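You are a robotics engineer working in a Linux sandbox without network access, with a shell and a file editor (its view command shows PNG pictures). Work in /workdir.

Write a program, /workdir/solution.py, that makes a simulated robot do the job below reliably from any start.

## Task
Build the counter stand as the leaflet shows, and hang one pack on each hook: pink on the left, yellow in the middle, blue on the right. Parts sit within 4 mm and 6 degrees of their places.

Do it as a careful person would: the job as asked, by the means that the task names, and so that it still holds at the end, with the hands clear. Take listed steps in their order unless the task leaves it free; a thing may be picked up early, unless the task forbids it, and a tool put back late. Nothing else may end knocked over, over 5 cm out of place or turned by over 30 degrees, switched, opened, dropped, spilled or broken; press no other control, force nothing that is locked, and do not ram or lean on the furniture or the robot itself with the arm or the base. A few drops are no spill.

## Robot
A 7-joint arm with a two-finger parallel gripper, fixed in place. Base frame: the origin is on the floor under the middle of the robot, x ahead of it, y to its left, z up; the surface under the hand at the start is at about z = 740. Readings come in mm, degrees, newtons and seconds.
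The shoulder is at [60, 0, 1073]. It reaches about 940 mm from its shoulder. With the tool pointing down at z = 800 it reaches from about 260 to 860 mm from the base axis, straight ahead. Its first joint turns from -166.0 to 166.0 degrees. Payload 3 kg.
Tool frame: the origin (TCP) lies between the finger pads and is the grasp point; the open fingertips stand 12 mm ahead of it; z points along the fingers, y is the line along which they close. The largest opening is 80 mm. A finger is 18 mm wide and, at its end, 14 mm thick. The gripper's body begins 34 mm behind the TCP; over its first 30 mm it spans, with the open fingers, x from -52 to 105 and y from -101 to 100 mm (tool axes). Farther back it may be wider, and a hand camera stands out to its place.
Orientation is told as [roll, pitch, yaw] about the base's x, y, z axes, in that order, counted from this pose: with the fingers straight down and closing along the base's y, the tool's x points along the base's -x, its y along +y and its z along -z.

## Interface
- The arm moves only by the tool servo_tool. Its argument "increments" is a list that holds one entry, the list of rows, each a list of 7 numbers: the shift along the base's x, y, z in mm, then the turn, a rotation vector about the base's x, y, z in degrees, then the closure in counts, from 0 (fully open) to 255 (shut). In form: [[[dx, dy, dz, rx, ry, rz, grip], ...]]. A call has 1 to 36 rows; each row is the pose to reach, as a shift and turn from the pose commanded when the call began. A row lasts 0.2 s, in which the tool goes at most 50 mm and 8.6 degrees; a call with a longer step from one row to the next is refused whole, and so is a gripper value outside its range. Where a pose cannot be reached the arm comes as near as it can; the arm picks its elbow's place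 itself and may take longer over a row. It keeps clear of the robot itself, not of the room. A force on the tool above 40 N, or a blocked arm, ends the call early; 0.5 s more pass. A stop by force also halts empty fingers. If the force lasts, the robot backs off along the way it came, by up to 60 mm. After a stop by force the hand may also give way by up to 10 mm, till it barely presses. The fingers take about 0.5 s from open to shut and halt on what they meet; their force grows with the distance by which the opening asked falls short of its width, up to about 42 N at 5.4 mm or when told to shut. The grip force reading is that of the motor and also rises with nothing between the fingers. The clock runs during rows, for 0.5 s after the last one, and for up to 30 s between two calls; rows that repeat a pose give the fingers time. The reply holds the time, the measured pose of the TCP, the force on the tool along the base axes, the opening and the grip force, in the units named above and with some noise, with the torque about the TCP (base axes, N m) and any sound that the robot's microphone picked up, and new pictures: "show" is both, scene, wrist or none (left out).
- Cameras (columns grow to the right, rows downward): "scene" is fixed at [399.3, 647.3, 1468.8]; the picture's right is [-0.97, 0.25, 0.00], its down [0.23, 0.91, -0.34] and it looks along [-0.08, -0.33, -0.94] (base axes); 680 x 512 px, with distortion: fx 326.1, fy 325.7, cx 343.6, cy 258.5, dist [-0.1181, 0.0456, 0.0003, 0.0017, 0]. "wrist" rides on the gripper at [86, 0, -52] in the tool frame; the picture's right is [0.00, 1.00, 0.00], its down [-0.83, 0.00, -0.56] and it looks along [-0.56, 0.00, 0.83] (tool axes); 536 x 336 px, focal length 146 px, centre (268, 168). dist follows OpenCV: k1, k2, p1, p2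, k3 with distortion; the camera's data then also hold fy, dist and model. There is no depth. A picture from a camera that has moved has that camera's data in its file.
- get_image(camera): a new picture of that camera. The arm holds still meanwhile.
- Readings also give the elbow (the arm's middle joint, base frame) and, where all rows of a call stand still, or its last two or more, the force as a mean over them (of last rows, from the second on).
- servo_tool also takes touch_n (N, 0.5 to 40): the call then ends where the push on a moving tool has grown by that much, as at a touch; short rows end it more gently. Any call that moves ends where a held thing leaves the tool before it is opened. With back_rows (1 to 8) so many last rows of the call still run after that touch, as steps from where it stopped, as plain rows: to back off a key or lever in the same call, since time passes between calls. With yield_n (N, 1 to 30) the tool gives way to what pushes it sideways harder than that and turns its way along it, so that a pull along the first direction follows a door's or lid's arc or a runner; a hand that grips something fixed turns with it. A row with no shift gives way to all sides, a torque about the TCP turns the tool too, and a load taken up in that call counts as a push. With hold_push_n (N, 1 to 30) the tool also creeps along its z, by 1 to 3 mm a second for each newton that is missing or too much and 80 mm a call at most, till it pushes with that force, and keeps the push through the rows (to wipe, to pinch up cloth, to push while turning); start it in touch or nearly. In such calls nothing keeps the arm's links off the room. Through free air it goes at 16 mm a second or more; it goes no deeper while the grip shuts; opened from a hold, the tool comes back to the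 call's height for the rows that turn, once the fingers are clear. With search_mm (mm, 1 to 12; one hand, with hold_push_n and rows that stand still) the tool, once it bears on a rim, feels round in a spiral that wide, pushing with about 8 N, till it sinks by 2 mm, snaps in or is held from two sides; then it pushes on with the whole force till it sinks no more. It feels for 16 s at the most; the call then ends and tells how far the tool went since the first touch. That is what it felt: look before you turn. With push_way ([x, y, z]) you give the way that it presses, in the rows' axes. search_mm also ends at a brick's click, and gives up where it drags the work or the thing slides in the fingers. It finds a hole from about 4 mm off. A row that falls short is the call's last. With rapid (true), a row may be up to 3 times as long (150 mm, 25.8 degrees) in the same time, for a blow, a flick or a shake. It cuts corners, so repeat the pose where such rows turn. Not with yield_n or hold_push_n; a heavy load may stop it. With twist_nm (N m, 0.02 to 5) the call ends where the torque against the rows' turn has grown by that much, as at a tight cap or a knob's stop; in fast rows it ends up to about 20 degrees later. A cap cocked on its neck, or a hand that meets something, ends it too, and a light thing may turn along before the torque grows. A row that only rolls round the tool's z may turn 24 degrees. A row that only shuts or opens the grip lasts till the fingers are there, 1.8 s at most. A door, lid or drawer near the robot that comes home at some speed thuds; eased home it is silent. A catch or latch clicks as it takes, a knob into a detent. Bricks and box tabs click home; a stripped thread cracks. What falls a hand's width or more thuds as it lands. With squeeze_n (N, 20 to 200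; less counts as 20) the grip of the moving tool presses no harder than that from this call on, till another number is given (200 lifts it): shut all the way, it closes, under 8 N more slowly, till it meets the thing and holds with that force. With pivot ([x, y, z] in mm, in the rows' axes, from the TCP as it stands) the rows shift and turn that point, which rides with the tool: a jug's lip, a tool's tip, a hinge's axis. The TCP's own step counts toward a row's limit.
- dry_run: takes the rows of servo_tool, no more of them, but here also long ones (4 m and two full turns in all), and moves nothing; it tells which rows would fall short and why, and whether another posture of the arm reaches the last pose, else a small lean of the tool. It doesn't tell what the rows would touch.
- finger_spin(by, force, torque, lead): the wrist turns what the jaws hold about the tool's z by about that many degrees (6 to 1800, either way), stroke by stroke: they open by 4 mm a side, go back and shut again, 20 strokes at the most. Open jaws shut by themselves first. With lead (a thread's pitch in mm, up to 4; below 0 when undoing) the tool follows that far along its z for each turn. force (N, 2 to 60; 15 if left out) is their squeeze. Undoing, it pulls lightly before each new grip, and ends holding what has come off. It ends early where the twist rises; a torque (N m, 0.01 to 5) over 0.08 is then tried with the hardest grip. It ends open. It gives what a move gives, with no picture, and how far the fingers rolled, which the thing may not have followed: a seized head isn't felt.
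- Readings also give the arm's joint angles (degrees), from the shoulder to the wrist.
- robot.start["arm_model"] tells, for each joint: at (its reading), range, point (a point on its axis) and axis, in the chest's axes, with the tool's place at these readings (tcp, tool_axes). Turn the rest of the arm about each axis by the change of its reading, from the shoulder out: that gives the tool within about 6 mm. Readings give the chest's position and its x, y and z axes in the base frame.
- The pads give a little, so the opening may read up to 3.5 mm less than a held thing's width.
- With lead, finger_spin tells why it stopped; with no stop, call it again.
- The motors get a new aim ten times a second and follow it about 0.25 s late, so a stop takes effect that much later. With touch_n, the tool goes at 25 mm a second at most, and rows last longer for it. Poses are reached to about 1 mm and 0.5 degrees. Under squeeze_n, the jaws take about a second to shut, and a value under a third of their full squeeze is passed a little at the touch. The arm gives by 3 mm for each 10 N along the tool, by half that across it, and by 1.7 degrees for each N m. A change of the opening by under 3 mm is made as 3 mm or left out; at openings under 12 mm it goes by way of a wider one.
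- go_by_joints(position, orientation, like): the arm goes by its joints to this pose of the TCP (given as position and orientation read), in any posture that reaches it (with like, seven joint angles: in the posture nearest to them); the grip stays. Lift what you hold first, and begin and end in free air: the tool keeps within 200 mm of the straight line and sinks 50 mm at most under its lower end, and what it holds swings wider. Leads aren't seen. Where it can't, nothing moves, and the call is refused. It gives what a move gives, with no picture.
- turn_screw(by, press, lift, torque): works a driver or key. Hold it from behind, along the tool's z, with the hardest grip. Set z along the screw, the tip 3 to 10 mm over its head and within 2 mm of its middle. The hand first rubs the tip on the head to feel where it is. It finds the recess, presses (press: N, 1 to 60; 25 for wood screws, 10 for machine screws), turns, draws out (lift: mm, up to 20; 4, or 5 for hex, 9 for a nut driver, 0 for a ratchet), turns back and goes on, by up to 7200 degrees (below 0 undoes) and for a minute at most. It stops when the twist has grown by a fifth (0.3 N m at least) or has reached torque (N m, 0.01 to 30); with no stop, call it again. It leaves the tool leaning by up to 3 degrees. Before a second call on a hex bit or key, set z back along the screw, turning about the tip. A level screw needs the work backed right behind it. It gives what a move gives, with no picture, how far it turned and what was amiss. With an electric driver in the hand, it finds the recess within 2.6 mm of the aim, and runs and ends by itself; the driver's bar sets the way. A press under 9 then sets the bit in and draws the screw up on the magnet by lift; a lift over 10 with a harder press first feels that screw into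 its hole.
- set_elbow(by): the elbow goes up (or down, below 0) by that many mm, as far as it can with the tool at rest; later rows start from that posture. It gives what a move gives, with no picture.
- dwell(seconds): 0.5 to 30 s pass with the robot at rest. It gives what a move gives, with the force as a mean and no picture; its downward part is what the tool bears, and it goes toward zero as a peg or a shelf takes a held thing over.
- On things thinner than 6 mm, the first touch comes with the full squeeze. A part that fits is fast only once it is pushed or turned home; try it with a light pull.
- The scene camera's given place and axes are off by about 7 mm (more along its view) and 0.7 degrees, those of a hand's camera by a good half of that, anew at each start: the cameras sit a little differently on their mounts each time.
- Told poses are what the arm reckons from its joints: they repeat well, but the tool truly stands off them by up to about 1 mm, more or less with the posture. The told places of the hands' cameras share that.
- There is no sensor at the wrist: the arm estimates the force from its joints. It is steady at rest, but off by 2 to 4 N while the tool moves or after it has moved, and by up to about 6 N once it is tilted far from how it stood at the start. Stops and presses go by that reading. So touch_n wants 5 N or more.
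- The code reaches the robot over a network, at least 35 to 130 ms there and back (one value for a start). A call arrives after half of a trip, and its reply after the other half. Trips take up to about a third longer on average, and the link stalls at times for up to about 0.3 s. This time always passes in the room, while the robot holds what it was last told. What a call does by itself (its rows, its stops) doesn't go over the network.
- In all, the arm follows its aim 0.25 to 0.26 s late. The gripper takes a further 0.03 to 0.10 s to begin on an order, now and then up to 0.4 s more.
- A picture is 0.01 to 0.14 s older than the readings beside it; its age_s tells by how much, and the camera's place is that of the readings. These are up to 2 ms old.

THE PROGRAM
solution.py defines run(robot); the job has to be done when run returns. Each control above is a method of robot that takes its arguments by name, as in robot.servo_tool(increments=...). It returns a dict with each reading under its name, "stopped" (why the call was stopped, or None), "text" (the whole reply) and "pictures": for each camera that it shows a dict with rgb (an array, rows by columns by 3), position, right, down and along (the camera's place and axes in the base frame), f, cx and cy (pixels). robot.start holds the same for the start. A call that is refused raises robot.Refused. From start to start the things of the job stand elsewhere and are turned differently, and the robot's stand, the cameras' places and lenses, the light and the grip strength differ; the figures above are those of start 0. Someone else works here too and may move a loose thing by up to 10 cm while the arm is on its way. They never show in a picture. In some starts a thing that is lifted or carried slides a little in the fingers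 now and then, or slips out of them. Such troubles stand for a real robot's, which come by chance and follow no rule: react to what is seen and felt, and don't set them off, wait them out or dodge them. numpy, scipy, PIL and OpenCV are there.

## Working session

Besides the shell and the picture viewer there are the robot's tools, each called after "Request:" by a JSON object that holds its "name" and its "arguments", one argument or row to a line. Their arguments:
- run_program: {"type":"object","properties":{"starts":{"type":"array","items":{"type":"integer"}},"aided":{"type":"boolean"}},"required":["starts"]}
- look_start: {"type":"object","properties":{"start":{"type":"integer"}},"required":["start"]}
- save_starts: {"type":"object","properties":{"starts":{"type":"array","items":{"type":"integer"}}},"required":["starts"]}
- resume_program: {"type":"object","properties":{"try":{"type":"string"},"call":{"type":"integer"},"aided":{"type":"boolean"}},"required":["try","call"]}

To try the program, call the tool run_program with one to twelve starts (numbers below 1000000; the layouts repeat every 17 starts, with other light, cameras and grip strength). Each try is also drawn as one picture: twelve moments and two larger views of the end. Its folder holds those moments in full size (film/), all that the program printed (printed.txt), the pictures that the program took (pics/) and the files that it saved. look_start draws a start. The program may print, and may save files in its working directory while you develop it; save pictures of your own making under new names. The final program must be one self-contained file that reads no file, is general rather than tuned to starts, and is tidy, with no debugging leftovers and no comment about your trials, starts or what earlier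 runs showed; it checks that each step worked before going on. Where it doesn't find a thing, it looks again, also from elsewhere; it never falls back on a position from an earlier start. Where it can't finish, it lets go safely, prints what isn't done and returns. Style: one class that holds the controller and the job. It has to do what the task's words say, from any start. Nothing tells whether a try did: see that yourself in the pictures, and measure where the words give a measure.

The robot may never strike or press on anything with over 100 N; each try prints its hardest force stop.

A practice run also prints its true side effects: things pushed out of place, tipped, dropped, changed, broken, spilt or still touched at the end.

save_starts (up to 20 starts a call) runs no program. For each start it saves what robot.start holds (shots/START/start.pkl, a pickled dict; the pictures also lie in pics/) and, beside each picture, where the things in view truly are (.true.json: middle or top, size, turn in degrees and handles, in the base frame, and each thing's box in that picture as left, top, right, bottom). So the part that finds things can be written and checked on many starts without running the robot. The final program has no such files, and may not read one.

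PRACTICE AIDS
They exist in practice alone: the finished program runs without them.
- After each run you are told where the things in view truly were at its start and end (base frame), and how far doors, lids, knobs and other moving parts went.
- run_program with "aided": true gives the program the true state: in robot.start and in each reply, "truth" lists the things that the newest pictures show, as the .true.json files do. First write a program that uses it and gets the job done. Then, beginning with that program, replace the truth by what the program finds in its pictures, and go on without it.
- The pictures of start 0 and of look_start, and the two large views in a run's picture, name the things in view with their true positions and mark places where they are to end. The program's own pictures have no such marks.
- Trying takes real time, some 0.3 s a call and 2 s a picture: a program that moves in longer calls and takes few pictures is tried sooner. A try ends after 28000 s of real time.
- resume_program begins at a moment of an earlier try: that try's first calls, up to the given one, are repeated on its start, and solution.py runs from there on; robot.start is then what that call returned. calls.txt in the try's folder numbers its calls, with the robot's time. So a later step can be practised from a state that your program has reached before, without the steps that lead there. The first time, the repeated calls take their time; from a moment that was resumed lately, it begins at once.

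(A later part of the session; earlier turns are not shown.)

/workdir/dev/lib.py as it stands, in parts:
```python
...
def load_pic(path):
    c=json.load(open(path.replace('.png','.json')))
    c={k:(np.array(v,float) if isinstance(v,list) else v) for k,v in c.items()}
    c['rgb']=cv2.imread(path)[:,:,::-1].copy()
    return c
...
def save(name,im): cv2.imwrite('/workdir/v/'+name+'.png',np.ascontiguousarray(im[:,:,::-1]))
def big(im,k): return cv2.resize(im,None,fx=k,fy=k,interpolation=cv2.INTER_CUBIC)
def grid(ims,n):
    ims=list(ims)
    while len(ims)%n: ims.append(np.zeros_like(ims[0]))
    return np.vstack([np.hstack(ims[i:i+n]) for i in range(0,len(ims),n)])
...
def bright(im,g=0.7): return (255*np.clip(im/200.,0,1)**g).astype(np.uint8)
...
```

```bash
cd /workdir; cat src/d_motion* src/e_job*; cat dev/log.py dev/mk.py
```

```text
    # ------------------------------------------------------------------ the arm's model

    def _chain(self, joints):
        """For rows of joint angles: the tool's pose, and each joint's point and axis."""
        arm = self.arm
        turns = Rotation.from_rotvec(((joints - arm.zero)[..., None] * arm.axes).reshape(-1, 3), degrees=True)
        links = np.tile(np.eye(4), (len(joints), 8, 1, 1))
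        links[:, 0] = inv(self.frame)
        links[:, 1:, :3, :3] = turns.as_matrix().reshape(-1, 7, 3, 3)
        links[:, 1:, :3, 3] = arm.points - (links[:, 1:, :3, :3] @ arm.points[..., None])[..., 0]
        for i in range(1, 8):
            links[:, i] = links[:, i - 1] @ links[:, i]
        points, axes = ((links[:, :7, :3, :3] @ rows[..., None])[..., 0] for rows in (arm.points, arm.axes))
        return links[:, 7] @ arm.tool, points + links[:, :7, :3, 3], axes

    def _follow(self, paths, joints, free=np.ones(7)):
        """The joints, the arm's balls and its ease (below 0 it fails) as the tool follows each of many paths."""
        tool, points, axes = self._chain(joints)
        record = []
        for targets in paths.swapaxes(0, 1):
            error = difference(tool, targets) * np.repeat([0.001, np.pi / 180], 3)
            effect = np.concatenate([np.cross(axes, tool[:, None, :3, 3] - points) / 1000, axes], 2) * free[:, None]
            step = effect @ np.linalg.solve(effect.swapaxes(1, 2) @ effect + 1e-5 * np.eye(6), error[..., None])
            joints = joints + np.clip(np.degrees(step[..., 0]), -25, 25)
            tool, points, axes = self._chain(joints)
            wrist, along = points[:, None, 4], tool[:, None, :3, 2]
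            outwards = np.cross(along, axes[:, None, 5])
            balls = [wrist + FOREARM[:, :1] * axes[:, None, 5] + FOREARM[:, 1:2] * axes[:, None, 4],
                     wrist + WRIST[:, :1] * outwards + WRIST[:, 1:2] * along]
            ease = np.minimum(joints - self.arm.low, self.arm.high - joints) * EASE_PER_DEGREE
            ease = np.minimum(ease.min(1), 25 - 5 * norm(tool[:, :3, 3] - targets[:, :3, 3], axis=1))
            record.append((joints, np.concatenate(balls, 1), ease))
        return [np.stack(column, 1) for column in zip(*record)]

    def _posture(self, tools):
        """The joints that give these poses of the tool with the elbow at its highest."""
        places = self.frame @ tools @ DOWN
        joints = np.tile(self.arm.zero * (0, 1, 0, 1, 0, 1, 0), (len(tools), 1))
        joints[:, 0] = np.degrees(np.arctan2(places[:, 1, 3], places[:, 0, 3] - self.arm.points[0, 0]))
        joints[:, 6] = joints[:, 0] - heading(places)
        starts = self._chain(joints)[0]
        legs = difference(starts, tools)
        paths = np.array([moved(start, np.outer(np.minimum(np.arange(1, 15) / 12, 1), leg))
                          for start, leg in zip(starts, legs)])
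        joints = self._follow(paths, joints, np.array([1, 1, 0, 1, 1, 1, 1]))[0][:, -1]
        middle = (self.arm.low[6] + self.arm.high[6]) / 2
        joints[:, 6] = (joints[:, 6] - middle + 180) % 360 + middle - 180
        return joints

    def _clearance(self, paths, opening, bodies, joints=None, load=None):
        """The gap that the hand, the arm and a load keep to the bodies at each step of each path."""
        count = max(map(len, paths))
        paths = np.array([path[np.minimum(np.arange(count), len(path) - 1)] for path in paths])
        joints = self._posture(paths[:, 0]) if joints is None else np.tile(joints, (len(paths), 1))
        _, balls, ease = self._follow(paths, joints)
        hand = hand_solids(opening)
        mounts = from_twist(np.pad(hand.mean(1), ((0, 0), (0, 3))))
        halves = np.ptp(hand, axis=1) / 2
        if load:
            mounts = np.vstack([mounts, self.grip @ from_twist(np.pad(load.shape.centres, ((0, 0), (0, 3))))])
            halves = np.vstack([halves, load.shape.halves])
        boxes = paths.reshape(-1, 1, 4, 4) @ mounts
        centres = np.concatenate([boxes[..., :3, 3], balls.reshape(len(boxes), -1, 3)], 1)
        radii = np.r_[norm(halves, axis=1), FOREARM[:, 2] + 4, WRIST[:, 2] + 2]
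        gaps = np.full(centres.shape[:2], ROOMY)
        for body in bodies:
            local = transform(inv(body.pose), centres)
            step, part = np.nonzero(point_gaps(local - body.shape.middle, body.shape.size / 2) - radii < gaps)
            offsets = local[step, part, None] - body.shape.centres
            near = point_gaps(offsets, body.shape.halves) - radii[part, None]
            pair, solid = np.nonzero((near < ROOMY) & (part < len(mounts))[:, None])
            near[pair, solid] = box_gaps(offsets[pair, solid], body.pose[:3, :3].T @ boxes[step[pair], part[pair], :3, :3],
                                         halves[part[pair]], body.shape.halves[solid])
            gaps[step, part] = np.minimum(gaps[step, part], near.min(1))
        return np.clip(gaps.min(1).reshape(ease.shape), -50, np.maximum(ease, -50))

    def _bodies(self, floor=0.0, without=None):
        """All that the arm has to keep clear of, above a floor."""
        to_stand = inv(self.frame)
        return [obstacle(np.eye(4), -330, 600, -900, 900, -100, floor),
                obstacle(to_stand @ pose(*self.arm.points[1]), -200, 110, -110, 110, -900, 100),
                obstacle(to_stand @ pose(*self.scene_camera), -45, 45, -45, 45, -25, 300),
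                *(thing for thing in self.things if thing is not self.held and thing is not without)]

    def _routes(self, goal):
        """Ways through free air to a pose, as (length, knots, spin); a knot is a point and a share of the turn."""
        start = self.tool
        (ax, ay, az), (bx, by, bz) = start[:3, 3], goal[:3, 3]
        yaw = heading(goal @ inv(start))
        roll = self.reply["joint angles"][6] - self._posture(goal[None])[0, 6]
        spin = yaw + 360 * round((roll - yaw) / 360)
        routes = []
        heights = [max(az, bz) + rise for rise in (0, 35, 70, 120, 180, 240, 300, 360)]
        lanes = [(ax, bx), (-115, -115), (-165, -165), (-220, -220)]
        for height, (near, far), plumb, shares in itertools.product(
                heights[:2] + [height for height in heights[2:] if height < 480], lanes, (500, 70, 10),
                [(0, 1), (1, 1), (0, 0)]):
            if height - min(az, bz) > plumb or plumb == 500:
                knots = np.array([(ax, ay, az, 0), (ax, ay, min(height, az + plumb), 0), (near, ay, height, shares[0]),
                                  (far, by, height, shares[1]), (bx, by, min(height, bz + plumb), 1), (bx, by, bz, 1)])
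                routes.append((norm(np.diff(knots * (1, 1, 1, abs(spin)), axis=0), axis=1).sum(), knots, spin))
        return sorted(routes, key=lambda route: route[0])

    def _corners(self, goal, knots, spin):
        """The poses of a route, with enough of them to tell which way round the tool turns."""
        start, corners = self.tool, []
        rest = difference(start, pose(rz=-spin) @ goal)[3:]
        for a, b in zip(knots, knots[1:]):
            for *point, share in np.linspace(a, b, 2 + int(abs(spin * (b[3] - a[3])) / 60))[1:]:
                corners.append(pose(rz=spin * share) @ moved(start, np.r_[0, 0, 0, rest * share]))
                corners[-1][:3, 3] = point
        return [start, *corners]

    def _plan(self, goal):
        """The poses of a short and roomy way to a goal, or None."""
        routes, best, least = self._routes(goal), None, np.inf
        while routes and routes[0][0] < least:
            batch, routes = routes[:24], routes[24:]
            corners = [self._corners(goal, knots, spin) for _, knots, spin in batch]
            paths = [interpolate(poses, 20, 7) for poses in corners]
            gaps = self._clearance(paths, max(self.opening, self.reply["opening"]), self._bodies(CLUTTER),
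                                   self.reply["joint angles"], self.held)
            for (length, _, _), poses, path, gap in zip(batch, corners, paths, gaps):
                gap = gap[:len(path)]
                cost = length + 1.5 * ((ROOMY - gap) ** 2).sum()
                if gap.min() > min(gap[0], gap[-1], 6) - 2 and cost < least:
                    best, least = poses[1:], cost
        return best

    # ------------------------------------------------------------------ moving

    @staticmethod
    def _tool_in_robot(reply):
        return pose(*reply["position"], *reply["orientation"]) @ DOWN

    @property
    def tool(self):
        return inv(self.frame) @ self._tool_in_robot(self.reply)

    def _servo(self, poses, **options):
        """Sends one call's rows, and keeps track of what is held."""
        steps = difference(self._tool_in_robot(self.reply), self.frame @ poses)
        closure = round(255 * (1 - self.opening / 80))
        self.reply = self.robot.servo_tool(increments=[[[*step, closure] for step in steps.tolist()]], **options)
        if self.held:
            self.held.pose = self.tool @ self.grip
            if self.reply["opening"] < 0.3 * self.held_width:
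                lost, self.held = self.held, None
                self.things = [thing for thing in self.things if thing is not lost]
                self.last_seen[lost.name] = lost.pose[:3, 3]
                raise RuntimeError(f"the {lost.name} slipped out of the fingers")

    def _run(self, corners, stride=40, **options):
        """Moves the tool through poses, and tells whether it came to the last one unhindered."""
        rows = interpolate([self.tool, *corners], stride, 7.5, pause=True)
        rows = np.concatenate([rows[1:], rows[-1:]])
        while len(rows):
            turned = norm(difference(self.tool, rows[:36])[:, 3:], axis=1) > 165
            count = turned.argmax() if turned.any() else len(turned)
            self._servo(rows[:count], **options)
            if self.reply["stopped"] or norm(self.tool[:3, 3] - rows[count - 1, :3, 3]) > 5:
                return False
            rows = rows[count:]
        return True

    def _feel(self, corners, stride=5):
        """Moves slowly, stops at a touch, and tells whether there was none."""
        return self._run(corners, stride, touch_n=8)

    def _set_opening(self, opening):
        self.opening = opening
        self._servo(np.array([self.tool] * 3))

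    def _raise_elbow(self):
        elbow = self._chain(self._posture(self.tool[None]))[1][0, 3]
        if norm(transform(self.frame, elbow[None]) - self.reply["elbow"]) > 35:
            self.reply = self.robot.set_elbow(by=100)

    def _travel(self, goal):
        """Goes through free air to a pose."""
        corners = self._plan(goal)
        if corners is None:
            raise RuntimeError("there is no free way")
        if not self._run(corners, 30 if self.held else 42):
            raise RuntimeError("the arm was stopped on its way")
        self._raise_elbow()

    # ------------------------------------------------------------------ looking

    def _photo(self):
        return self._view(self.robot.get_image(camera="wrist"))

    def _look_from(self, *stations):
        """Takes a picture from each pose that the hand can get to; a station is (x, y, z, pitch, yaw)."""
        views = []
        for x, y, z, pitch, yaw in stations:
            goal = pose(x, y, z, ry=pitch, rz=yaw) @ DOWN
            if self._clearance([goal[None]], self.opening, self._bodies(CLUTTER))[0, 0] > 12:
                self._travel(goal)
                views.append(self._photo())
        return views

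    def _rebase(self, base, views):
        """Makes the base's measured pose the origin of the stand's frame."""
        self.frame, base.pose = self.frame @ base.pose, np.eye(4)
        for view in views:
            self._aim(view)
            view.colours = None

    def _survey(self):
        """Finds the base, calibrates the hand's camera on it, and finds the parts."""
        kind = KINDS["base"]
        views = [self._view(self.reply, "scene"), self._view(self.reply)]
        found = self._search("base", views, ((150, 950), (-800, 800)), [kind.rest], (8, 8, 0, 0, 0, 3), [])
        base = found[0]
        self.things = [base]
        self._rebase(base, [])
        high = [(-170, -330, 345, 0, 0), (-150, -110, 345, 0, -40), (-130, 130, 345, 0, 40), (-150, 390, 345, 0, 0)]
        views = self._look_from(*(high if self.tool[1, 3] < 0 else high[::-1]))
        shades = []
        for view in views:
            pixels, seen = self._project(view, kind.marks[0][1])
            shades.extend(view.rgb[tuple(pixels[seen, ::-1].astype(int).T)])
        white = np.median(shades, 0) + 4
        self.white = (white / white[1]).astype(np.float32)
        spread = (10, 10, 1, 0.1, 0.1, 2)
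        base.pose = self._climb(kind, base.pose, base.pose, (12, 12, 0, 0, 0, 2), views, self._layers(kind, views))[1]
        self._fit(base, views, base.pose, spread, (4, 3, 3, 2, 1.5, 1.5), calibrate=True)
        self.hand_rim = 7
        self._rebase(base, views)
        views += self._look_from((-60, 40, 120, 0, 80), (-10, 0, 150, -20, 30), (-90, 0, 130, 22, 0), (-60, -20, 120, 0, -80))
        self._fit(base, views, base.pose, spread, (4, 3, 2, 1.5, 1.5, 1), calibrate=True)
        self._rebase(base, views)
        views += self._look_from((-190, -230, 220, -10, -25), (-190, -410, 220, -10, 15))
        for name, count in COUNTS.items():
            kind = KINDS[name]
            found = self._search(name, views, TABLE, [kind.rest], SPREADS.get(name, (3, 3, 1, 0, 0, 4)), self.things, count)
            for thing in found:
                thing.place, thing.shelved = None, False
            self.things += found

    def _refit(self, thing, views, spread, pivot=None):
        """Measures a thing anew, and tells how well the views show it there, up to 1."""
        pivot = thing.pose @ pose(*thing.shape.middle) if pivot is None else pivot
        match = self._fit(thing, views, pivot, spread, (5, 3, 2, 1.5, 1.5))
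        others = [body for body in self.things if body is not thing]
        return (match + self._contrast(thing, views[-1:], self._layers(thing.kind, views[-1:], others))) / 2

    # ------------------------------------------------------------------ handling

    def _options(self, thing, goal, entry):
        """The best way to take a part so that there is room where it is taken and where it is put."""
        way = HANDLING[thing.name]
        paths = [interpolate([*(goal @ step @ grasp for step in entry[:-1]), goal @ grasp, HOVER @ goal @ grasp], 20, 7)
                 for grasp in way.grasps]
        putting = self._clearance(paths, way.release, self._bodies(without=thing)).min(1)
        wrists = self._posture(goal @ way.grasps)[:, 6]
        best = None
        for roll, flip in itertools.product(way.rolls, (0, 180) if thing.kind.two_faced else (0,)):
            if best and abs(roll) / 2.5 + cramp(putting).min() > best.cost:
                break
            opening = way.opening + abs(roll) / 5
            tools = thing.pose @ pose(rz=flip) @ way.grasps @ pose(rx=roll)
            paths = np.stack([pose(z=height) @ tools for height in (0, 26, 52)], 1)
            taking = self._clearance(paths, opening, self._bodies(-7, thing)).min(1)
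            turns = np.abs(self._posture(tools)[:, 6] - wrists)
            costs = cramp(taking) + cramp(putting) + way.costs + abs(roll) / 2.5 + turns / 200
            k = costs.argmin()
            if not best or costs[k] < best.cost:
                best = Record(thing=thing, cost=costs[k], room=min(taking[k], putting[k]), flip=flip, roll=roll,
                              grasp=way.grasps[k], opening=opening)
        return best

    def _loose(self, name):
        return [thing for thing in self.things if thing.name == name and thing.place is None]

    def _choose(self, place):
        """The loose part for a place; those for the right side come from the right, the rest from near by."""
        goal = self._goal(place)
        things = self._loose(place.name)
        things = [thing for thing in things if thing.shelved] or things
        options = [self._options(thing, goal, place.entry) for thing in things]
        if not options:
            raise RuntimeError(f"no {place.name} was found")
        side = -1 if goal[1, 3] < -20 and place.name == "hook" else 1
        return min(options, key=lambda option: option.cost + side * norm(option.thing.pose[:2, 3]) / 80)

    def _take(self, option):
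        thing, way = option.thing, HANDLING[option.thing.name]
        thing.pose = thing.pose @ pose(rz=option.flip)
        grasp = option.grasp @ pose(rx=option.roll)
        self.opening = option.opening
        self._travel(HOVER @ thing.pose @ grasp)
        thing.views.append(self._photo())
        self._refit(thing, thing.views, (3, 3, 1, 0.5, 1, 2))
        tool = thing.pose @ grasp
        if not self._feel([pose(z=40) @ tool, tool]) and norm(self.tool[:3, 3] - tool[:3, 3]) > 3:
            self._feel([HOVER @ self.tool])
            raise RuntimeError(f"the fingers met something on their way to the {thing.name}")
        self._set_opening(0)
        if not way.width * 0.4 < self.reply["opening"] < way.width + 2:
            self._set_opening(option.opening)
            self._feel([HOVER @ self.tool])
            raise RuntimeError(f"the fingers missed the {thing.name}")
        off = difference(np.eye(4), inv(self.tool) @ tool)
        self.held, self.held_width = thing, way.width
        self.grip = from_twist(off * (1, 0, 1, 0, 1, 0)) @ inv(option.grasp)
        if not self._run([HOVER @ self.tool], 8, touch_n=25):
            raise RuntimeError(f"the {thing.name} did not come free")

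    def _gauge(self, view):
        """Measures how the part sits in the fingers."""
        score = self._refit(self.held, [view], (3, 0.3, 3, 0.3, 2, 0.3), self.tool)
        self.grip = inv(self.tool) @ self.held.pose
        return score

    def _put(self, place):
        thing, way = self.held, HANDLING[self.held.name]
        self._travel(self._goal(place) @ place.entry[0] @ inv(self.grip))
        for nudge in ((0, 0, 0), (0, 0, 0), (1.5, 0, 0), (-1.5, 0, 0), (0, 1.5, 0), (0, -1.5, 0)):
            view = self._photo()
            self._gauge(view)
            if len(place.supports) == 1:
                support = place.supports[0].thing
                support.views = support.views[-1:] + [view]
                self._refit(support, support.views, (1, 1, 0.5, 0.3, 1, 0.5))
            goal = self._goal(place)
            path = [goal @ pose(*nudge) @ step @ inv(self.grip) for step in place.entry]
            done = 0
            while done < len(path) - 1 and (self._feel([path[done]]) or norm(self.tool[:3, 3] - path[done][:3, 3]) < 2.5):
                done += 1
            if done == len(path) - 1:
                self._feel(path[-1:])
                if thing.pose[2, 3] - goal[2, 3] < 3.5:
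                    break
            self._run(path[:max(done, 1)][::-1], 8)
        else:
            raise RuntimeError(f"the {thing.name} did not go into its place")
        self.held = None
        self._set_opening(way.release)
        self._feel([HOVER @ self.tool], 8)
        thing.pose, thing.views = goal, [self._photo()]
        thing.place, place.thing = place, thing
        self._refit(thing, thing.views, (2, 2, 1, 0.5, 2, 1))

    # ------------------------------------------------------------------ the job

    @staticmethod
    def _places():
        """The leaflet's steps in their order; a place's spot is given in the frame of what bears it."""
        def place(name, spot, *supports):
            places.append(Record(name=name, spot=np.array([spot], float), supports=supports, thing=None,
                                 entry=HANDLING[name].entry))
            return places[-1]

        places = []
        posts = [place("upright", (0, side * POST_Y, SOCKET_FLOOR)) for side in SIDES]
        place("strip", (CHANNEL_X, 0, CHANNEL_FLOOR))
        for floor in CRADLE_FLOORS:
            bar = place("bar", (CRADLE_X, 0, floor), *posts)
            hooks = {colour: place("hook", (0, NOTCHES[colour], NOTCH_FLOOR), bar) for colour in ("blue", "pink", "yellow")}
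            for colour, hook in hooks.items():
                place(colour, (PACK_X, 0, ARM_TOP), hook)
        place("header", (0, 0, SLOT_FLOOR - HEADER_TAB), *posts)
        return places

    @staticmethod
    def _goal(place):
        """The pose in which a part belongs, by the measured poses of what bears it."""
        bearers = [support.thing.pose for support in place.supports] or [np.eye(4)]
        points = transform(np.array(bearers), place.spot)[:, 0]
        if len(bearers) == 2:
            dx, dy, _ = points[0] - points[1]
            return pose(*points.mean(0), rz=np.degrees(np.arctan2(-dx, dy)))
        return pose(*points[0]) @ pose(z=-HOLE[1] if place.name in NOTCHES else 0)

    def _measure_posts(self, place):
        views = self._look_from((-90, 70, 280, -8, 0), (-90, -70, 280, -8, 0))
        for post in place.supports:
            post.thing.views = views
            post.thing.pose = self._goal(post)
            self._refit(post.thing, views, (0.4, 0.4, 0.5, 0.5, 0.5, 0.7), post.thing.pose @ pose(z=15))

    def _fetch_hemmed_bar(self):
        """Sets a bar down on the base if the uprights would later stand in the way of taking it."""
        goal = pose(CRADLE_X, 0, SOCKET_FLOOR + CRADLE_FLOORS[1])
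        posts = [Record(name="post", shape=KINDS["upright"].shape, pose=pose(0, side * POST_Y, SOCKET_FLOOR)) for side in SIDES]
        bars = self._loose("bar")
        before = [self._options(bar, goal, SET_DOWN).cost for bar in bars]
        self.things += posts
        after = [self._options(bar, goal, SET_DOWN).cost for bar in bars]
        del self.things[-2:]
        behind = [20 * (bar.pose[0, 3] > 0) for bar in bars]
        hindrance = np.subtract(after, before) + behind
        if bars and hindrance.max() > 2:
            bar = bars[hindrance.argmax()]
            shelf = Record(name="bar", spot=np.array([(-52, 0, 12.6)]), supports=(), entry=SET_DOWN)
            self._take(self._options(bar, self._goal(shelf), shelf.entry))
            self._put(shelf)
            bar.place, bar.shelved = None, True

    def build(self):
        self._survey()
        self._fetch_hemmed_bar()
        for place in self._places():
            if len(place.supports) == 2:
                self._measure_posts(place)
            self._take(self._choose(place))
            self._put(place)
        self._look_from((-130, 0, 330, -10, 0))


def run(robot):
    StandBuilder(robot).build()
# ---- development wrapper
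import pickle, time, traceback
np.set_printoptions(precision=1, suppress=True, linewidth=200)
LOG = []
def show(T): return np.r_[T[:3, 3], Rotation.from_matrix(T[:3, :3]).as_euler('xyz', degrees=True)]
def note(*a):
    LOG.append(' '.join(str(x) for x in a))
USUAL = ('clock', 'position', 'orientation', 'ft_force', 'ft_torque', 'opening', 'finger_force', 'joint angles', 'elbow', 'chest position', 'chest axes', 'mean force', "joints allow a turn about the tool's z of", 'stops so far')
class Tape:
    def __init__(s, robot):
        s.robot, s.start, s.Refused, s.tape, s.b, s.pics = robot, robot.start, robot.Refused, [], None, 0
        s.keep('start', {}, robot.start)
    def keep(s, name, k, r):
        r = dict(r)
        if r.get('pictures'):
            r['pictures'] = {c: dict(p, rgb=cv2.imencode('.png', np.asarray(p['rgb']))[1].tobytes()) for c, p in r['pictures'].items()}
        s.tape.append((name, k, r))
    def __getattr__(s, name):
        def call(**k):
            r = getattr(s.robot, name)(**k); s.keep(name, k, r); n = len(s.tape) - 1
            if name == 'get_image':
                s.truth = r.get('truth', []); note('  #%d photo' % n); return r
            extra = [l[:150] for l in r['text'].split('\n') if l.split(':')[0] not in USUAL]
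            T = inv(s.b.frame) @ s.b._tool_in_robot(r) @ DOWN
            note('  #%d %.0fs' % (n, r['clock']), name if name != 'servo_tool' else ('feel' if 'touch_n' in k else 'move'), show(T), 'F', r['ft_force'], 'op', r['opening'], 'q3 %.0f q4 %.0f q6 %.0f' % tuple(np.array(r['joint angles'])[[2, 3, 5]]), *extra)
            return r
        return call
class Logged(StandBuilder):
    def true(s, thing):
        c = transform(s.frame @ thing.pose, thing.shape.middle[None])[0]
        T = sorted(getattr(s.robot, 'truth', []), key=lambda t: norm(t['centre'] - c))[:1]
        return ' '.join('| truth-est %s yaw %s tilt %s' % ((t['centre'] - c) @ s.frame[:3, :3], t['yaw'], t['tilt']) for t in T if norm(t['centre'] - c) < 60)
    def _survey(s):
        t = time.process_time(); super()._survey()
        note('SURVEY frame', show(s.frame), 'eye', difference(np.eye(4), s.eye), 'white', s.white.round(2).tolist(), 'cpu %.0f' % (time.process_time() - t))
        for th in s.things[1:]: note('   ', th.name, '%.2f' % th.score, show(th.pose))
    def _refit(s, thing, views, *a, **k):
        before = thing.pose; r = super()._refit(thing, views, *a, **k)
        note('    fit', thing.name, 'held' if thing is s.held else '', '%.2f' % r, show(thing.pose), 'moved', difference(before, thing.pose), s.true(thing)); return r
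    def _search(s, name, *a, **k):
        f = super()._search(name, *a, **k)
        if s.hand_rim < 10 and s.things[1:] and hasattr(s, 'surveyed'): note('    search', name, [('%.2f' % t.score, show(t.pose).round().tolist()) for t in f])
        return f
    def _take(s, o):
        s.surveyed = True
        note('TAKE', o.thing.name, show(o.thing.pose), 'grasp', show(o.grasp @ DOWN), 'roll', o.roll, 'flip', o.flip, 'room %.1f' % o.room); return super()._take(o)
    def _put(s, place):
        note('PUT', place.name, show(s._goal(place))); return super()._put(place)
def run(robot):
    tape = Tape(robot); b = Logged(tape); tape.b = b; t = time.time()
    try: b.build()
    except Exception:
        note(traceback.format_exc()); print(traceback.format_exc()[-300:])
        try: tape.get_image(camera='wrist'); tape.get_image(camera='scene')
        except Exception: pass
    note('real %.0f cpu %.0f' % (time.time() - t, time.process_time())); print(LOG[-1], 'calls', len(tape.tape))
    open('log.txt', 'w').write('\n'.join(LOG) + '\n'); pickle.dump(tape.tape, open('tape.pkl', 'wb'))
"""mk.py [dev]: concatenates the pieces into solution.py"""
import sys,glob
def source():
    order=['a_geometry','b_parts','b2_robot','b3_handling','c_vision','d_motion','e_job']
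    return ''.join(open(f'/workdir/src/{n}.py').read() for n in order)
if __name__=='__main__':
    s=source()
    for a in sys.argv[1:]: s+='\n'+open(f'/workdir/dev/{a}.py').read()
    open('/workdir/solution.py','w').write(s); print(len(s.split('\n')),'lines')
```

```bash
cd /workdir; ls runs/012_start9 runs/012_start9/pics | head -60; grep -n "" runs/012_start9/log.txt | cut -c1-230 | sed -n '18,48p'; echo ...; tail -32 runs/012_start9/log.txt | cut -c1-260
```

```text
runs/012_start9:
calls.txt
film
film.png
log.txt
pics
printed.txt
solution.py
tape.pkl

runs/012_start9/pics:
000_scene.json
000_scene.png
000_wrist.json
000_wrist.png
002_wrist.json
002_wrist.png
005_wrist.json
005_wrist.png
007_wrist.json
007_wrist.png
011_wrist.json
011_wrist.png
015_wrist.json
015_wrist.png
017_wrist.json
017_wrist.png
020_wrist.json
020_wrist.png
023_wrist.json
023_wrist.png
026_wrist.json
026_wrist.png
028_wrist.json
028_wrist.png
031_wrist.json
031_wrist.png
037_wrist.json
037_wrist.png
044_wrist.json
044_wrist.png
046_wrist.json
046_wrist.png
053_wrist.json
053_wrist.png
059_wrist.json
059_wrist.png
062_wrist.json
062_wrist.png
069_wrist.json
069_wrist.png
075_wrist.json
075_wrist.png
077_wrist.json
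077_wrist.png
080_wrist.json
080_wrist.png
085_wrist.json
085_wrist.png
089_wrist.json
18:  #18 30s set_elbow [-59.6 -20.5 120.6  -0.1   0.  -79.8] F [0.4, -0.3, 0.5] op 80.0 q3 -11 q4 107 q6 42 out of reach, approached as far as the arm can: row 1
19:  #19 photo
20:  #20 34s move [-190.1 -229.6  220.2    0.1  -10.1  -24.9] F [1.3, 1.5, -0.1] op 80.0 q3 -13 q4 131 q6 32
21:  #21 photo
22:  #22 36s move [-189.6 -410.3  220.    -0.   -10.1   15. ] F [-0.2, -0.1, 0.6] op 80.0 q3 -11 q4 104 q6 48
23:  #23 photo
24:SURVEY frame [559.5 488.7 739.2   0.4   0.   45.2] eye [-0.1 -5.7 -3.5 -0.3  0.3 -0.1] white [0.9300000071525574, 1.0, 1.0] cpu 12
25:    leaflet 0.58 [120.1 374.8  -0.3  -1.   30.   -6.6]
26:    header 0.75 [-73.3 368.2   3.4  -0.1  -2.   85.5]
27:    strip 0.86 [-77.3 285.9   6.5  -1.   -1.2 -99.3]
28:    bar 0.76 [-117.6  204.3   -1.2   -0.1    2.4  -91.7]
29:    upright 0.67 [  63.7 -249.7    9.    -0.4    0.2    1.9]
30:    upright 0.63 [  64.  -329.3    9.4   -0.2    0.1    0.8]
31:    pink 0.72 [-189.1 -319.4   10.3    0.     0.2    0.2]
32:    pink 0.72 [-131.9 -399.1    8.8    0.    -0.     0.9]
33:    yellow 0.65 [-190.3 -399.3   10.3   -0.2    0.     1. ]
34:    yellow 0.61 [-132.6 -239.5    8.5   -0.1    0.2    0.7]
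35:    blue 0.61 [-190.6 -238.3   10.6    0.1    0.1    0.4]
36:    blue 0.60 [-132.  -319.     9.    -0.    -0.1    0.1]
37:    hook 0.72 [ -11.6 -224.9   40.5   -0.1   -1.9   -0.2]
38:    hook 0.68 [ -12.1 -264.6   40.9   -0.1   -1.9    0.1]
39:    hook 0.65 [ -12.3 -344.5   41.6   -0.    -2.     0.3]
40:    hook 0.65 [ -12.2 -304.5   41.4    0.    -2.     0.1]
41:    hook 0.58 [ -11.8 -384.3   41.4    0.    -2.     0.1]
42:    hook 0.56 [ -11.7 -423.9   41.2   -0.    -2.     0.8]
43:TAKE upright [  63.7 -249.7    9.    -0.4    0.2    1.9] grasp [  0.   0. 266.   0. -25.   0.] roll 0 flip 0 room 12.7
44:  #24 49s move [  63.9 -247.7  326.7   -0.5  -24.7    1.8] F [1.2, 0.6, 1.3] op 44.0 q3 -7 q4 73 q6 48
45:  #25 photo
46:    fit upright  0.67 [  64.  -249.9    8.9   -0.4    0.2    1.7] moved [ 0.3 -0.2 -0.1 -0.1 -0.  -0.2] | truth-est [-0.3 -0.5  1.6] yaw -45.0 tilt 0
47:  #26 52s feel [  65.2 -247.7  275.4   -0.4  -24.7    1.8] F [1.2, 1.3, 2.0] op 44.0 q3 -6 q4 76 q6 42
48:  #27 54s move [  65.2 -247.7  275.6   -0.4  -24.7    1.8] F [1.3, 1.3, 2.1] op 19.9 q3 -6 q4 76 q6 42
...
    fit strip  0.87 [-99.    0.8  16.1   0.    0.   -0.1] moved [ 0.   0.8  0.1  0.   0.  -0.1] 
  #60 123s move [-89.5  70.5 280.5  -0.   -8.1  -0. ] F [0.2, -0.9, -0.1] op 13.3 q3 -0 q4 116 q6 46
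  #61 photo
  #62 126s move [-90.6 -70.  279.5  -0.   -8.1  -0.1] F [-0.6, 0.6, 1.8] op 13.3 q3 -4 q4 115 q6 46
  #63 photo
    fit upright  0.62 [  0.1 140.1  13.3  -0.3  -0.1   0.3] moved [ 0.1  0.1 -1.  -0.3 -0.1  0.3] | truth-est [0.3 0.2 0.2] yaw -45.0 tilt 0
    fit upright  0.69 [  -0.  -140.    14.4   -0.4   -0.     0.2] moved [-0.   0.   0.1 -0.4 -0.   0.2] | truth-est [-0.6  0.   1.2] yaw -45.0 tilt 0
TAKE bar [-117.6  204.3   -1.2   -0.1    2.4  -91.7] grasp [ 0. 22. 17.  0.  0. 90.] roll 0 flip 180 room 9.7
  #64 131s move [-134.7  181.   279.6   -2.3   -0.7  163.4] F [1.9, 1.2, 0.7] op 24.3 q3 16 q4 114 q6 55
  #65 133s move [-139.9  204.    67.5   -2.5   -0.1  178.3] F [1.7, 0.0, 0.5] op 24.3 q3 14 q4 118 q6 30
  #66 134s set_elbow [-139.9  204.    67.7   -2.5   -0.1  178.3] F [1.8, 0.1, 0.5] op 24.3 q3 14 q4 118 q6 30 out of reach, approached as far as the arm can: row 1
  #67 photo
    fit bar  0.83 [-117.5  204.4   -1.4    0.1   -2.3   88.2] moved [ 0.1  0.2 -0.2 -0.1 -0.  -0. ] | truth-est [ 0.5 -0.8  1.4] yaw 43.0 tilt 0
  #68 138s feel [-140.2  205.4   18.7   -2.5   -0.1  178.3] F [1.2, -0.7, 1.6] op 24.3 q3 11 q4 116 q6 26 stopped in row 12: the force on the tool passed its limit at 40 N (the readings are from after the stop); the commanded pose is now the measured one
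  #69 141s feel [-139.7  205.2   70.8   -2.5   -0.1  178.3] F [1.6, -2.3, -1.7] op 24.3 q3 13 q4 118 q6 30
Traceback (most recent call last):
  File "solution.py", line 1112, in run
    try: b.build()
         ~~~~~~~^^
  File "solution.py", line 1054, in build
    self._take(self._choose(place))
    ~~~~~~~~~~^^^^^^^^^^^^^^^^^^^^^
  File "solution.py", line 1107, in _take
    note('TAKE', o.thing.name, show(o.thing.pose), 'grasp', show(o.grasp @ DOWN), 'roll', o.roll, 'flip', o.flip, 'room %.1f' % o.room); return super()._take(o)
                                                                                                                                                ~~~~~~~~~~~~~^^^
  File "solution.py", line 945, in _take
    raise RuntimeError(f"the fingers met something on their way to the {thing.name}")
RuntimeError: the fingers met something on their way to the bar

  #70 photo
  #71 photo
real 158 cpu 15
```

```bash
cd /workdir; cat dev/lib.py | head -60; ls runs/012_start9/pics | tail -8; tail -8 runs/012_start9/calls.txt | cut -c1-400; cat runs/012_start9/printed.txt | tail -20 | cut -c1-300
```

```text
import pickle, json, cv2, numpy as np
def load_start(i): return pickle.load(open(f'/workdir/shots/{i}/start.pkl','rb'))
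def load_pic(path):
    c=json.load(open(path.replace('.png','.json')))
    c={k:(np.array(v,float) if isinstance(v,list) else v) for k,v in c.items()}
    c['rgb']=cv2.imread(path)[:,:,::-1].copy()
    return c
def K(c): return np.array([[c['f'],0,c['cx']],[0,c.get('fy',c['f']),c['cy']],[0,0,1.]])
def Rc(c): return np.array([c['right'],c['down'],c['along']],float)
def proj(c,P):
    P=np.asarray(P,float); q=(P-c['position'])@Rc(c).T
    x=q[...,0]/q[...,2]; y=q[...,1]/q[...,2]
    if 'dist' in c:
        k1,k2,p1,p2,k3=c['dist']; r2=x*x+y*y; g=1+k1*r2+k2*r2*r2+k3*r2**3
        x,y=x*g+2*p1*x*y+p2*(r2+2*x*x), y*g+p1*(r2+2*y*y)+2*p2*x*y
    return np.stack([c['f']*x+c['cx'],c.get('fy',c['f'])*y+c['cy']],-1)
def ray(c,uv):
    uv=np.asarray(uv,float).reshape(-1,1,2)
    n=cv2.undistortPoints(uv,K(c),np.array(c.get('dist',np.zeros(5)),float)).reshape(-1,2)
    d=np.c_[n,np.ones(len(n))]@Rc(c)
    return d/np.linalg.norm(d,axis=1,keepdims=True)
def onz(c,uv,z):
    d=ray(c,uv); return c['position']+d*((z-c['position'][2])/d[:,2])[:,None]
def onplane(c,uv,axis,v):
    d=ray(c,uv); return c['position']+d*((v-c['position'][axis])/d[:,axis])[:,None]
def tri(obs):
    A=np.zeros((3,3));b=np.zeros(3)
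    for c,uv in obs:
        d=ray(c,uv)[0];M=np.eye(3)-np.outer(d,d);A+=M;b+=M@c['position']
    return np.linalg.solve(A,b)
def ortho(c,o,ex,ey,w,h,s=1.0,interp=cv2.INTER_CUBIC):
    u,v=np.meshgrid(np.arange(int(w*s))/s,np.arange(int(h*s))/s)
    P=np.asarray(o,float)+u[...,None]*np.asarray(ex,float)+v[...,None]*np.asarray(ey,float)
    uv=proj(c,P).astype(np.float32)
    return cv2.remap(c['rgb'],uv[...,0],uv[...,1],interp)
def save(name,im): cv2.imwrite('/workdir/v/'+name+'.png',np.ascontiguousarray(im[:,:,::-1]))
def big(im,k): return cv2.resize(im,None,fx=k,fy=k,interpolation=cv2.INTER_CUBIC)
def grid(ims,n):
    ims=list(ims)
    while len(ims)%n: ims.append(np.zeros_like(ims[0]))
    return np.vstack([np.hstack(ims[i:i+n]) for i in range(0,len(ims),n)])
def shot(run,n):
    import glob
    d=glob.glob(f'/workdir/runs/{run:03d}_*')[0]
    return pickle.load(open(f'{d}/shot{n:03d}.pkl','rb'))
def W(run,n): return shot(run,n)['pictures']['wrist']
def bright(im,g=0.7): return (255*np.clip(im/200.,0,1)**g).astype(np.uint8)
def lab(im,t):
    im=np.ascontiguousarray(im); cv2.putText(im,str(t),(5,22),0,0.8,(255,255,0),2); return im
def crop(c,x,y,w,h,k,flip=True):
    im=c['rgb'][::-1,::-1] if flip else c['rgb']
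    im=np.pad(im,((200,200),(200,200),(0,0)))
    return big(bright(im[y+200:y+h+200,x+200:x+w+200]),k)
def survey(i):
    import glob
    return pickle.load(open(glob.glob(f'/workdir/runs/*_start{i}/survey.pkl')[0],'rb'))
SURV=[0,1,2,3,4,5,6,7,8,9,10,12,13,14,15,16]
080_wrist.json
080_wrist.png
085_wrist.json
085_wrist.png
089_wrist.json
089_wrist.png
090_scene.json
090_scene.png
64 130.8 s servo_tool
65 133.4 s servo_tool
66 134.3 s set_elbow
67 134.4 s get_image
68 137.6 s servo_tool
69 140.6 s servo_tool
70 140.6 s get_image
71 140.8 s get_image
                                                                                            ~~~~~~~~~~~~~^^^
  File "solution.py", line 945, in _take
    raise RuntimeError(f"the fingers met something on their way to the {thing.name}")
RuntimeError: the fingers met something on their way to the bar

real 158 cpu 15 calls 72
```

```bash
cd /workdir/dev; python3 -c "
from lib import *
a=load_pic('/workdir/runs/012_start9/pics/085_wrist.png'); b=load_pic('/workdir/runs/012_start9/pics/011_wrist.png');c=load_pic('/workdir/runs/012_start9/pics/007_wrist.png');d=load_pic('/workdir/runs/012_start9/pics/089_wrist.png')
save('a',grid([big(bright(x['rgb'][::-1,::-1]),1.5) for x in (a,d,b,c)],2))
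"
```

```text
(no output)
```

View /workdir/v/a.png

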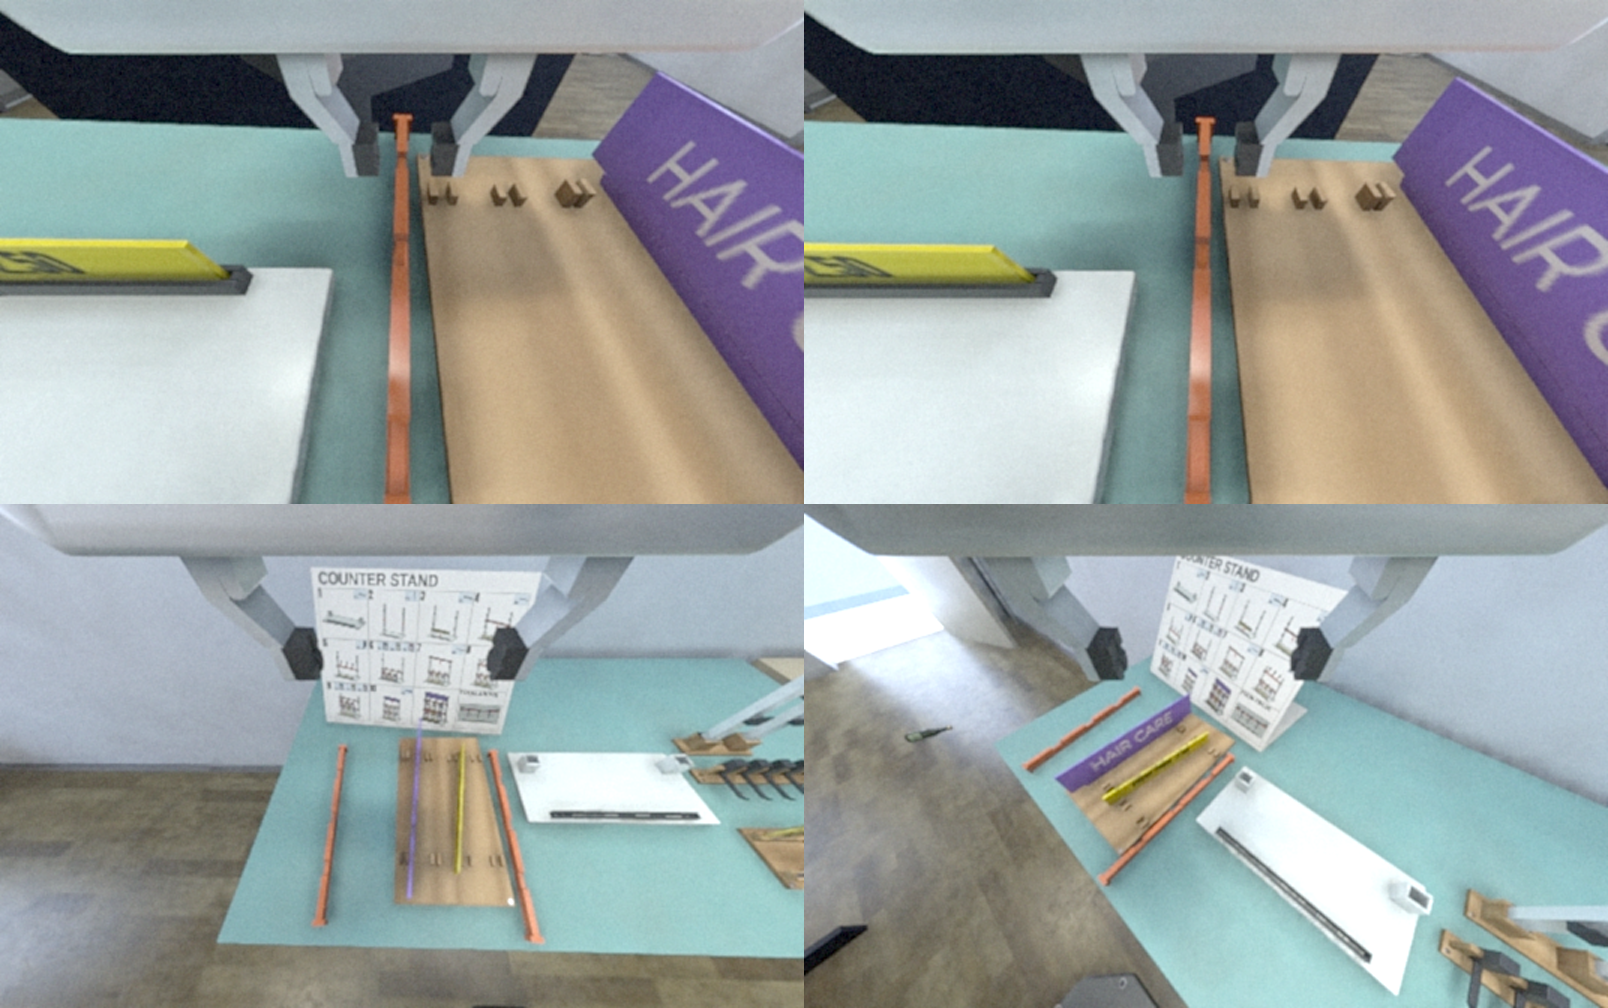

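```bash
cd /workdir; grep -E "^TAKE|^PUT|fit .*held|stopped" runs/012_start0/log.txt | sed -e 's/(the readings are.*//' -e 's/| truth-est/|/' | cut -c1-175 | awk 'NR>18' | head -120
```

```text
TAKE hook [ -10.8 -344.9   39.3   -0.    -2.1    0.3] grasp [  0.   0.  14.   0. -16.  90.] roll 0 flip 0 room 8.0
PUT hook [-12.2  83.6 121.6   0.    0.    0. ]
    fit hook held 0.74 [-14.3  82.4 158.9   0.6   0.4   0. ] moved [ 0.  -1.   1.1  0.3  0.2 -0.1] | [-0.   0.7 -1. ] yaw -45.0 tilt 1
  #108 225s feel [-11.9  85.  137.1  -0.2 -15.4  90.2] F [-0.1, -1.1, 3.8] op 14.9 q3 1 q4 118 q6 40 stopped in row 5: the force on the tool changed by as much as was asked; t
TAKE hook [ -10.7 -265.3   39.4   -0.    -2.    -0.3] grasp [ 0.  0. 14.  0. 12. 90.] roll 0 flip 0 room 8.4
PUT hook [-12.1  -1.3 121.8   0.    0.    0. ]
    fit hook held 0.78 [-13.6  -0.3 158.2  -0.1   0.    0.3] moved [-0.1  0.7 -0.1  0.1  0.   0. ] | [ 0.  -0.5 -0.3] yaw -45.0 tilt 0
  #122 255s feel [-11.5  -1.  138.    0.1  12.   89.8] F [-0.2, -1.6, 0.7] op 14.9 q3 2 q4 118 q6 41 stopped in row 5: the force on the tool changed by as much as was asked; t
TAKE blue [-189.4 -239.9    7.8   -0.    -0.   179.6] grasp [ 0.  21.  92.5  0.   0.  90. ] roll 0 flip 180 room 1.9
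PUT blue [-45.9 -87.1  23.3   0.    0.    0. ]
    fit blue held 0.63 [-87.3 -87.3  56.8   0.4   0.2  -0.1] moved [-0.3  0.1  1.5  0.5  0.2 -0.1] | [ 0.4  0.4 -2.9] yaw -45.0 tilt 0
TAKE pink [-189.4 -320.3    7.9   -0.    -0.1   -0.1] grasp [  0.  -21.   92.5   0.    0.  -90. ] roll 0 flip 0 room 1.9
PUT pink [-45.7  84.9  23.8   0.    0.    0. ]
    fit pink held 0.71 [-87.4  84.9  56.   -0.2   0.2  -0.1] moved [-0.1 -0.6 -0.1 -0.3  0.1 -0. ] | [-0.4  1.  -0.9] yaw -45.0 tilt 0
TAKE yellow [-131.5 -240.6    7.6   -0.     0.1   -0.1] grasp [  0.  -21.   92.5   0.    0.  -90. ] roll 0 flip 0 room 2.0
PUT yellow [-45.8  -1.4  22.9   0.    0.    0. ]
    fit yellow held 0.51 [-87.2  -1.9  54.8  -0.1  -0.1  -0.3] moved [ 0.2 -0.5 -0.3 -0.2 -0.1 -0. ] | [-0.3  1.6 -0.8] yaw -45.0 tilt 0
TAKE bar [-74.5 285.    8.8   0.    1.4 -90. ] grasp [  0.   0.  14.   0.   0. -90.] roll -11 flip 180 room 7.3
  #175 361s feel [-75.  284.6  25.2  12.3  -0.2  -0.3] F [-0.7, -0.7, 3.3] op 26.6 q3 12 q4 119 q6 20 stopped in row 12: the force on the tool changed by as much as was asked;
PUT bar [-15.   -0.7 227.5   0.    0.    0.1]
    fit bar held 0.91 [-39.3   1.7 250.9   0.2   0.    0.2] moved [ 0.  -1.  -0.4  0.3  0.  -0. ] | [-0.4  0.8 -1.6] yaw -45.0 tilt 0
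  #185 380s feel [-14.7  -0.5 247.5   0.5  -0.6 -89.8] F [0.3, -1.6, 1.7] op 7.0 q3 3 q4 117 q6 52 stopped in row 6: the force on the tool changed by as much as was asked; the
TAKE hook [ -10.9 -424.8   39.    -0.    -2.     0. ] grasp [ 0.  0. 14.  0. -6. 90.] roll 0 flip 0 room 8.5
PUT hook [-15.7 -85.9 244.9   0.    0.    0. ]
    fit hook held 0.76 [-17.1 -86.5 281.4   0.1   0.2  -0.3] moved [ 0.1 -0.9  1.  -0.   0.1 -0. ] | [ 0.5  0.4 -0.7] yaw -45.0 tilt 0
TAKE hook [ -10.9 -384.9   39.3   -0.    -2.     0.3] grasp [  0.   0.  14.   0.  -6. -90.] roll 0 flip 0 room 8.5
PUT hook [-15.8  84.1 244.7   0.    0.    0. ]
    fit hook held 0.76 [-17.6  84.9 281.6  -0.3   0.2   0.3] moved [-0.1  0.6  0.9 -0.6 -0.   0. ] | [ 0.2 -0.3 -0.7] yaw -45.0 tilt 0
TAKE hook [ -10.5 -225.5   39.3   -0.1   -1.9   -0.5] grasp [  0.   0.  14.   0.  36. -90.] roll 0 flip 0 room 6.0
PUT hook [-15.6  -1.  245.1   0.    0.    0. ]
    fit hook held 0.77 [-17.3  -0.9 282.    0.1  -0.1  -0. ] moved [-0.   0.1  0.9  0.2  0.   0.1] | [-0.1  0.5 -1.1] yaw -45.0 tilt 1
  #229 473s feel [-15.2  -1.3 259.7   0.6  35.8 -89.7] F [-0.3, -0.1, 4.1] op 15.1 q3 12 q4 113 q6 64 stopped in row 4: the force on the tool changed by as much as was asked; 
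TAKE blue [-131.5 -320.2    8.1    0.    -0.     0.3] grasp [ 0.  21.  92.5  0.   0.  90. ] roll 0 flip 0 room 1.8
PUT blue [-49.4 -85.7 145.5   0.    0.    0. ]
    fit blue held 0.56 [-91.1 -85.4 178.    0.7   0.    0.2] moved [ 0.2  0.1  1.4  0.6 -0.1 -0.1] | [ 0.5  0.8 -2.1] yaw -45.0 tilt 0
TAKE pink [-131.1 -400.4    7.7    0.    -0.     1.1] grasp [  0.  -21.   92.5   0.    0.  -90. ] roll 0 flip 0 room 1.5
PUT pink [-48.8  83.9 145.8   0.    0.    0. ]
    fit pink held 0.62 [-90.6  83.2 178.9  -0.6  -0.    0. ] moved [ 0.1 -1.3  1.4 -0.9 -0.   0. ] | [ 0.   0.8 -2.8] yaw -45.0 tilt 0
TAKE yellow [-189.4 -400.4    7.5   -0.1   -0.     0.4] grasp [  0.  -21.   92.5   0.    0.  -90. ] roll 0 flip 0 room 1.8
PUT yellow [-49.5  -1.1 145.9   0.    0.    0. ]
    fit yellow held 0.55 [-91.7  -0.7 178.4   0.3   0.4  -0.1] moved [-0.1  0.6  0.9  0.2  0.1  0. ] | [ 0.1 -0.2 -1.4] yaw -45.0 tilt 1
TAKE header [-75.6 385.    6.6   0.2   0.1 -90. ] grasp [  0.   0.  58.   0.   0. -90.] roll 0 flip 180 room 20.0
PUT header [ -3.7  -0.7 270.6   0.    0.    0.1]
    fit header held 0.77 [ -4.6  -0.5 310.9   0.5  -0.    0. ] moved [-0.1  0.7  0.5  0.7 -0.   0. ] 
```

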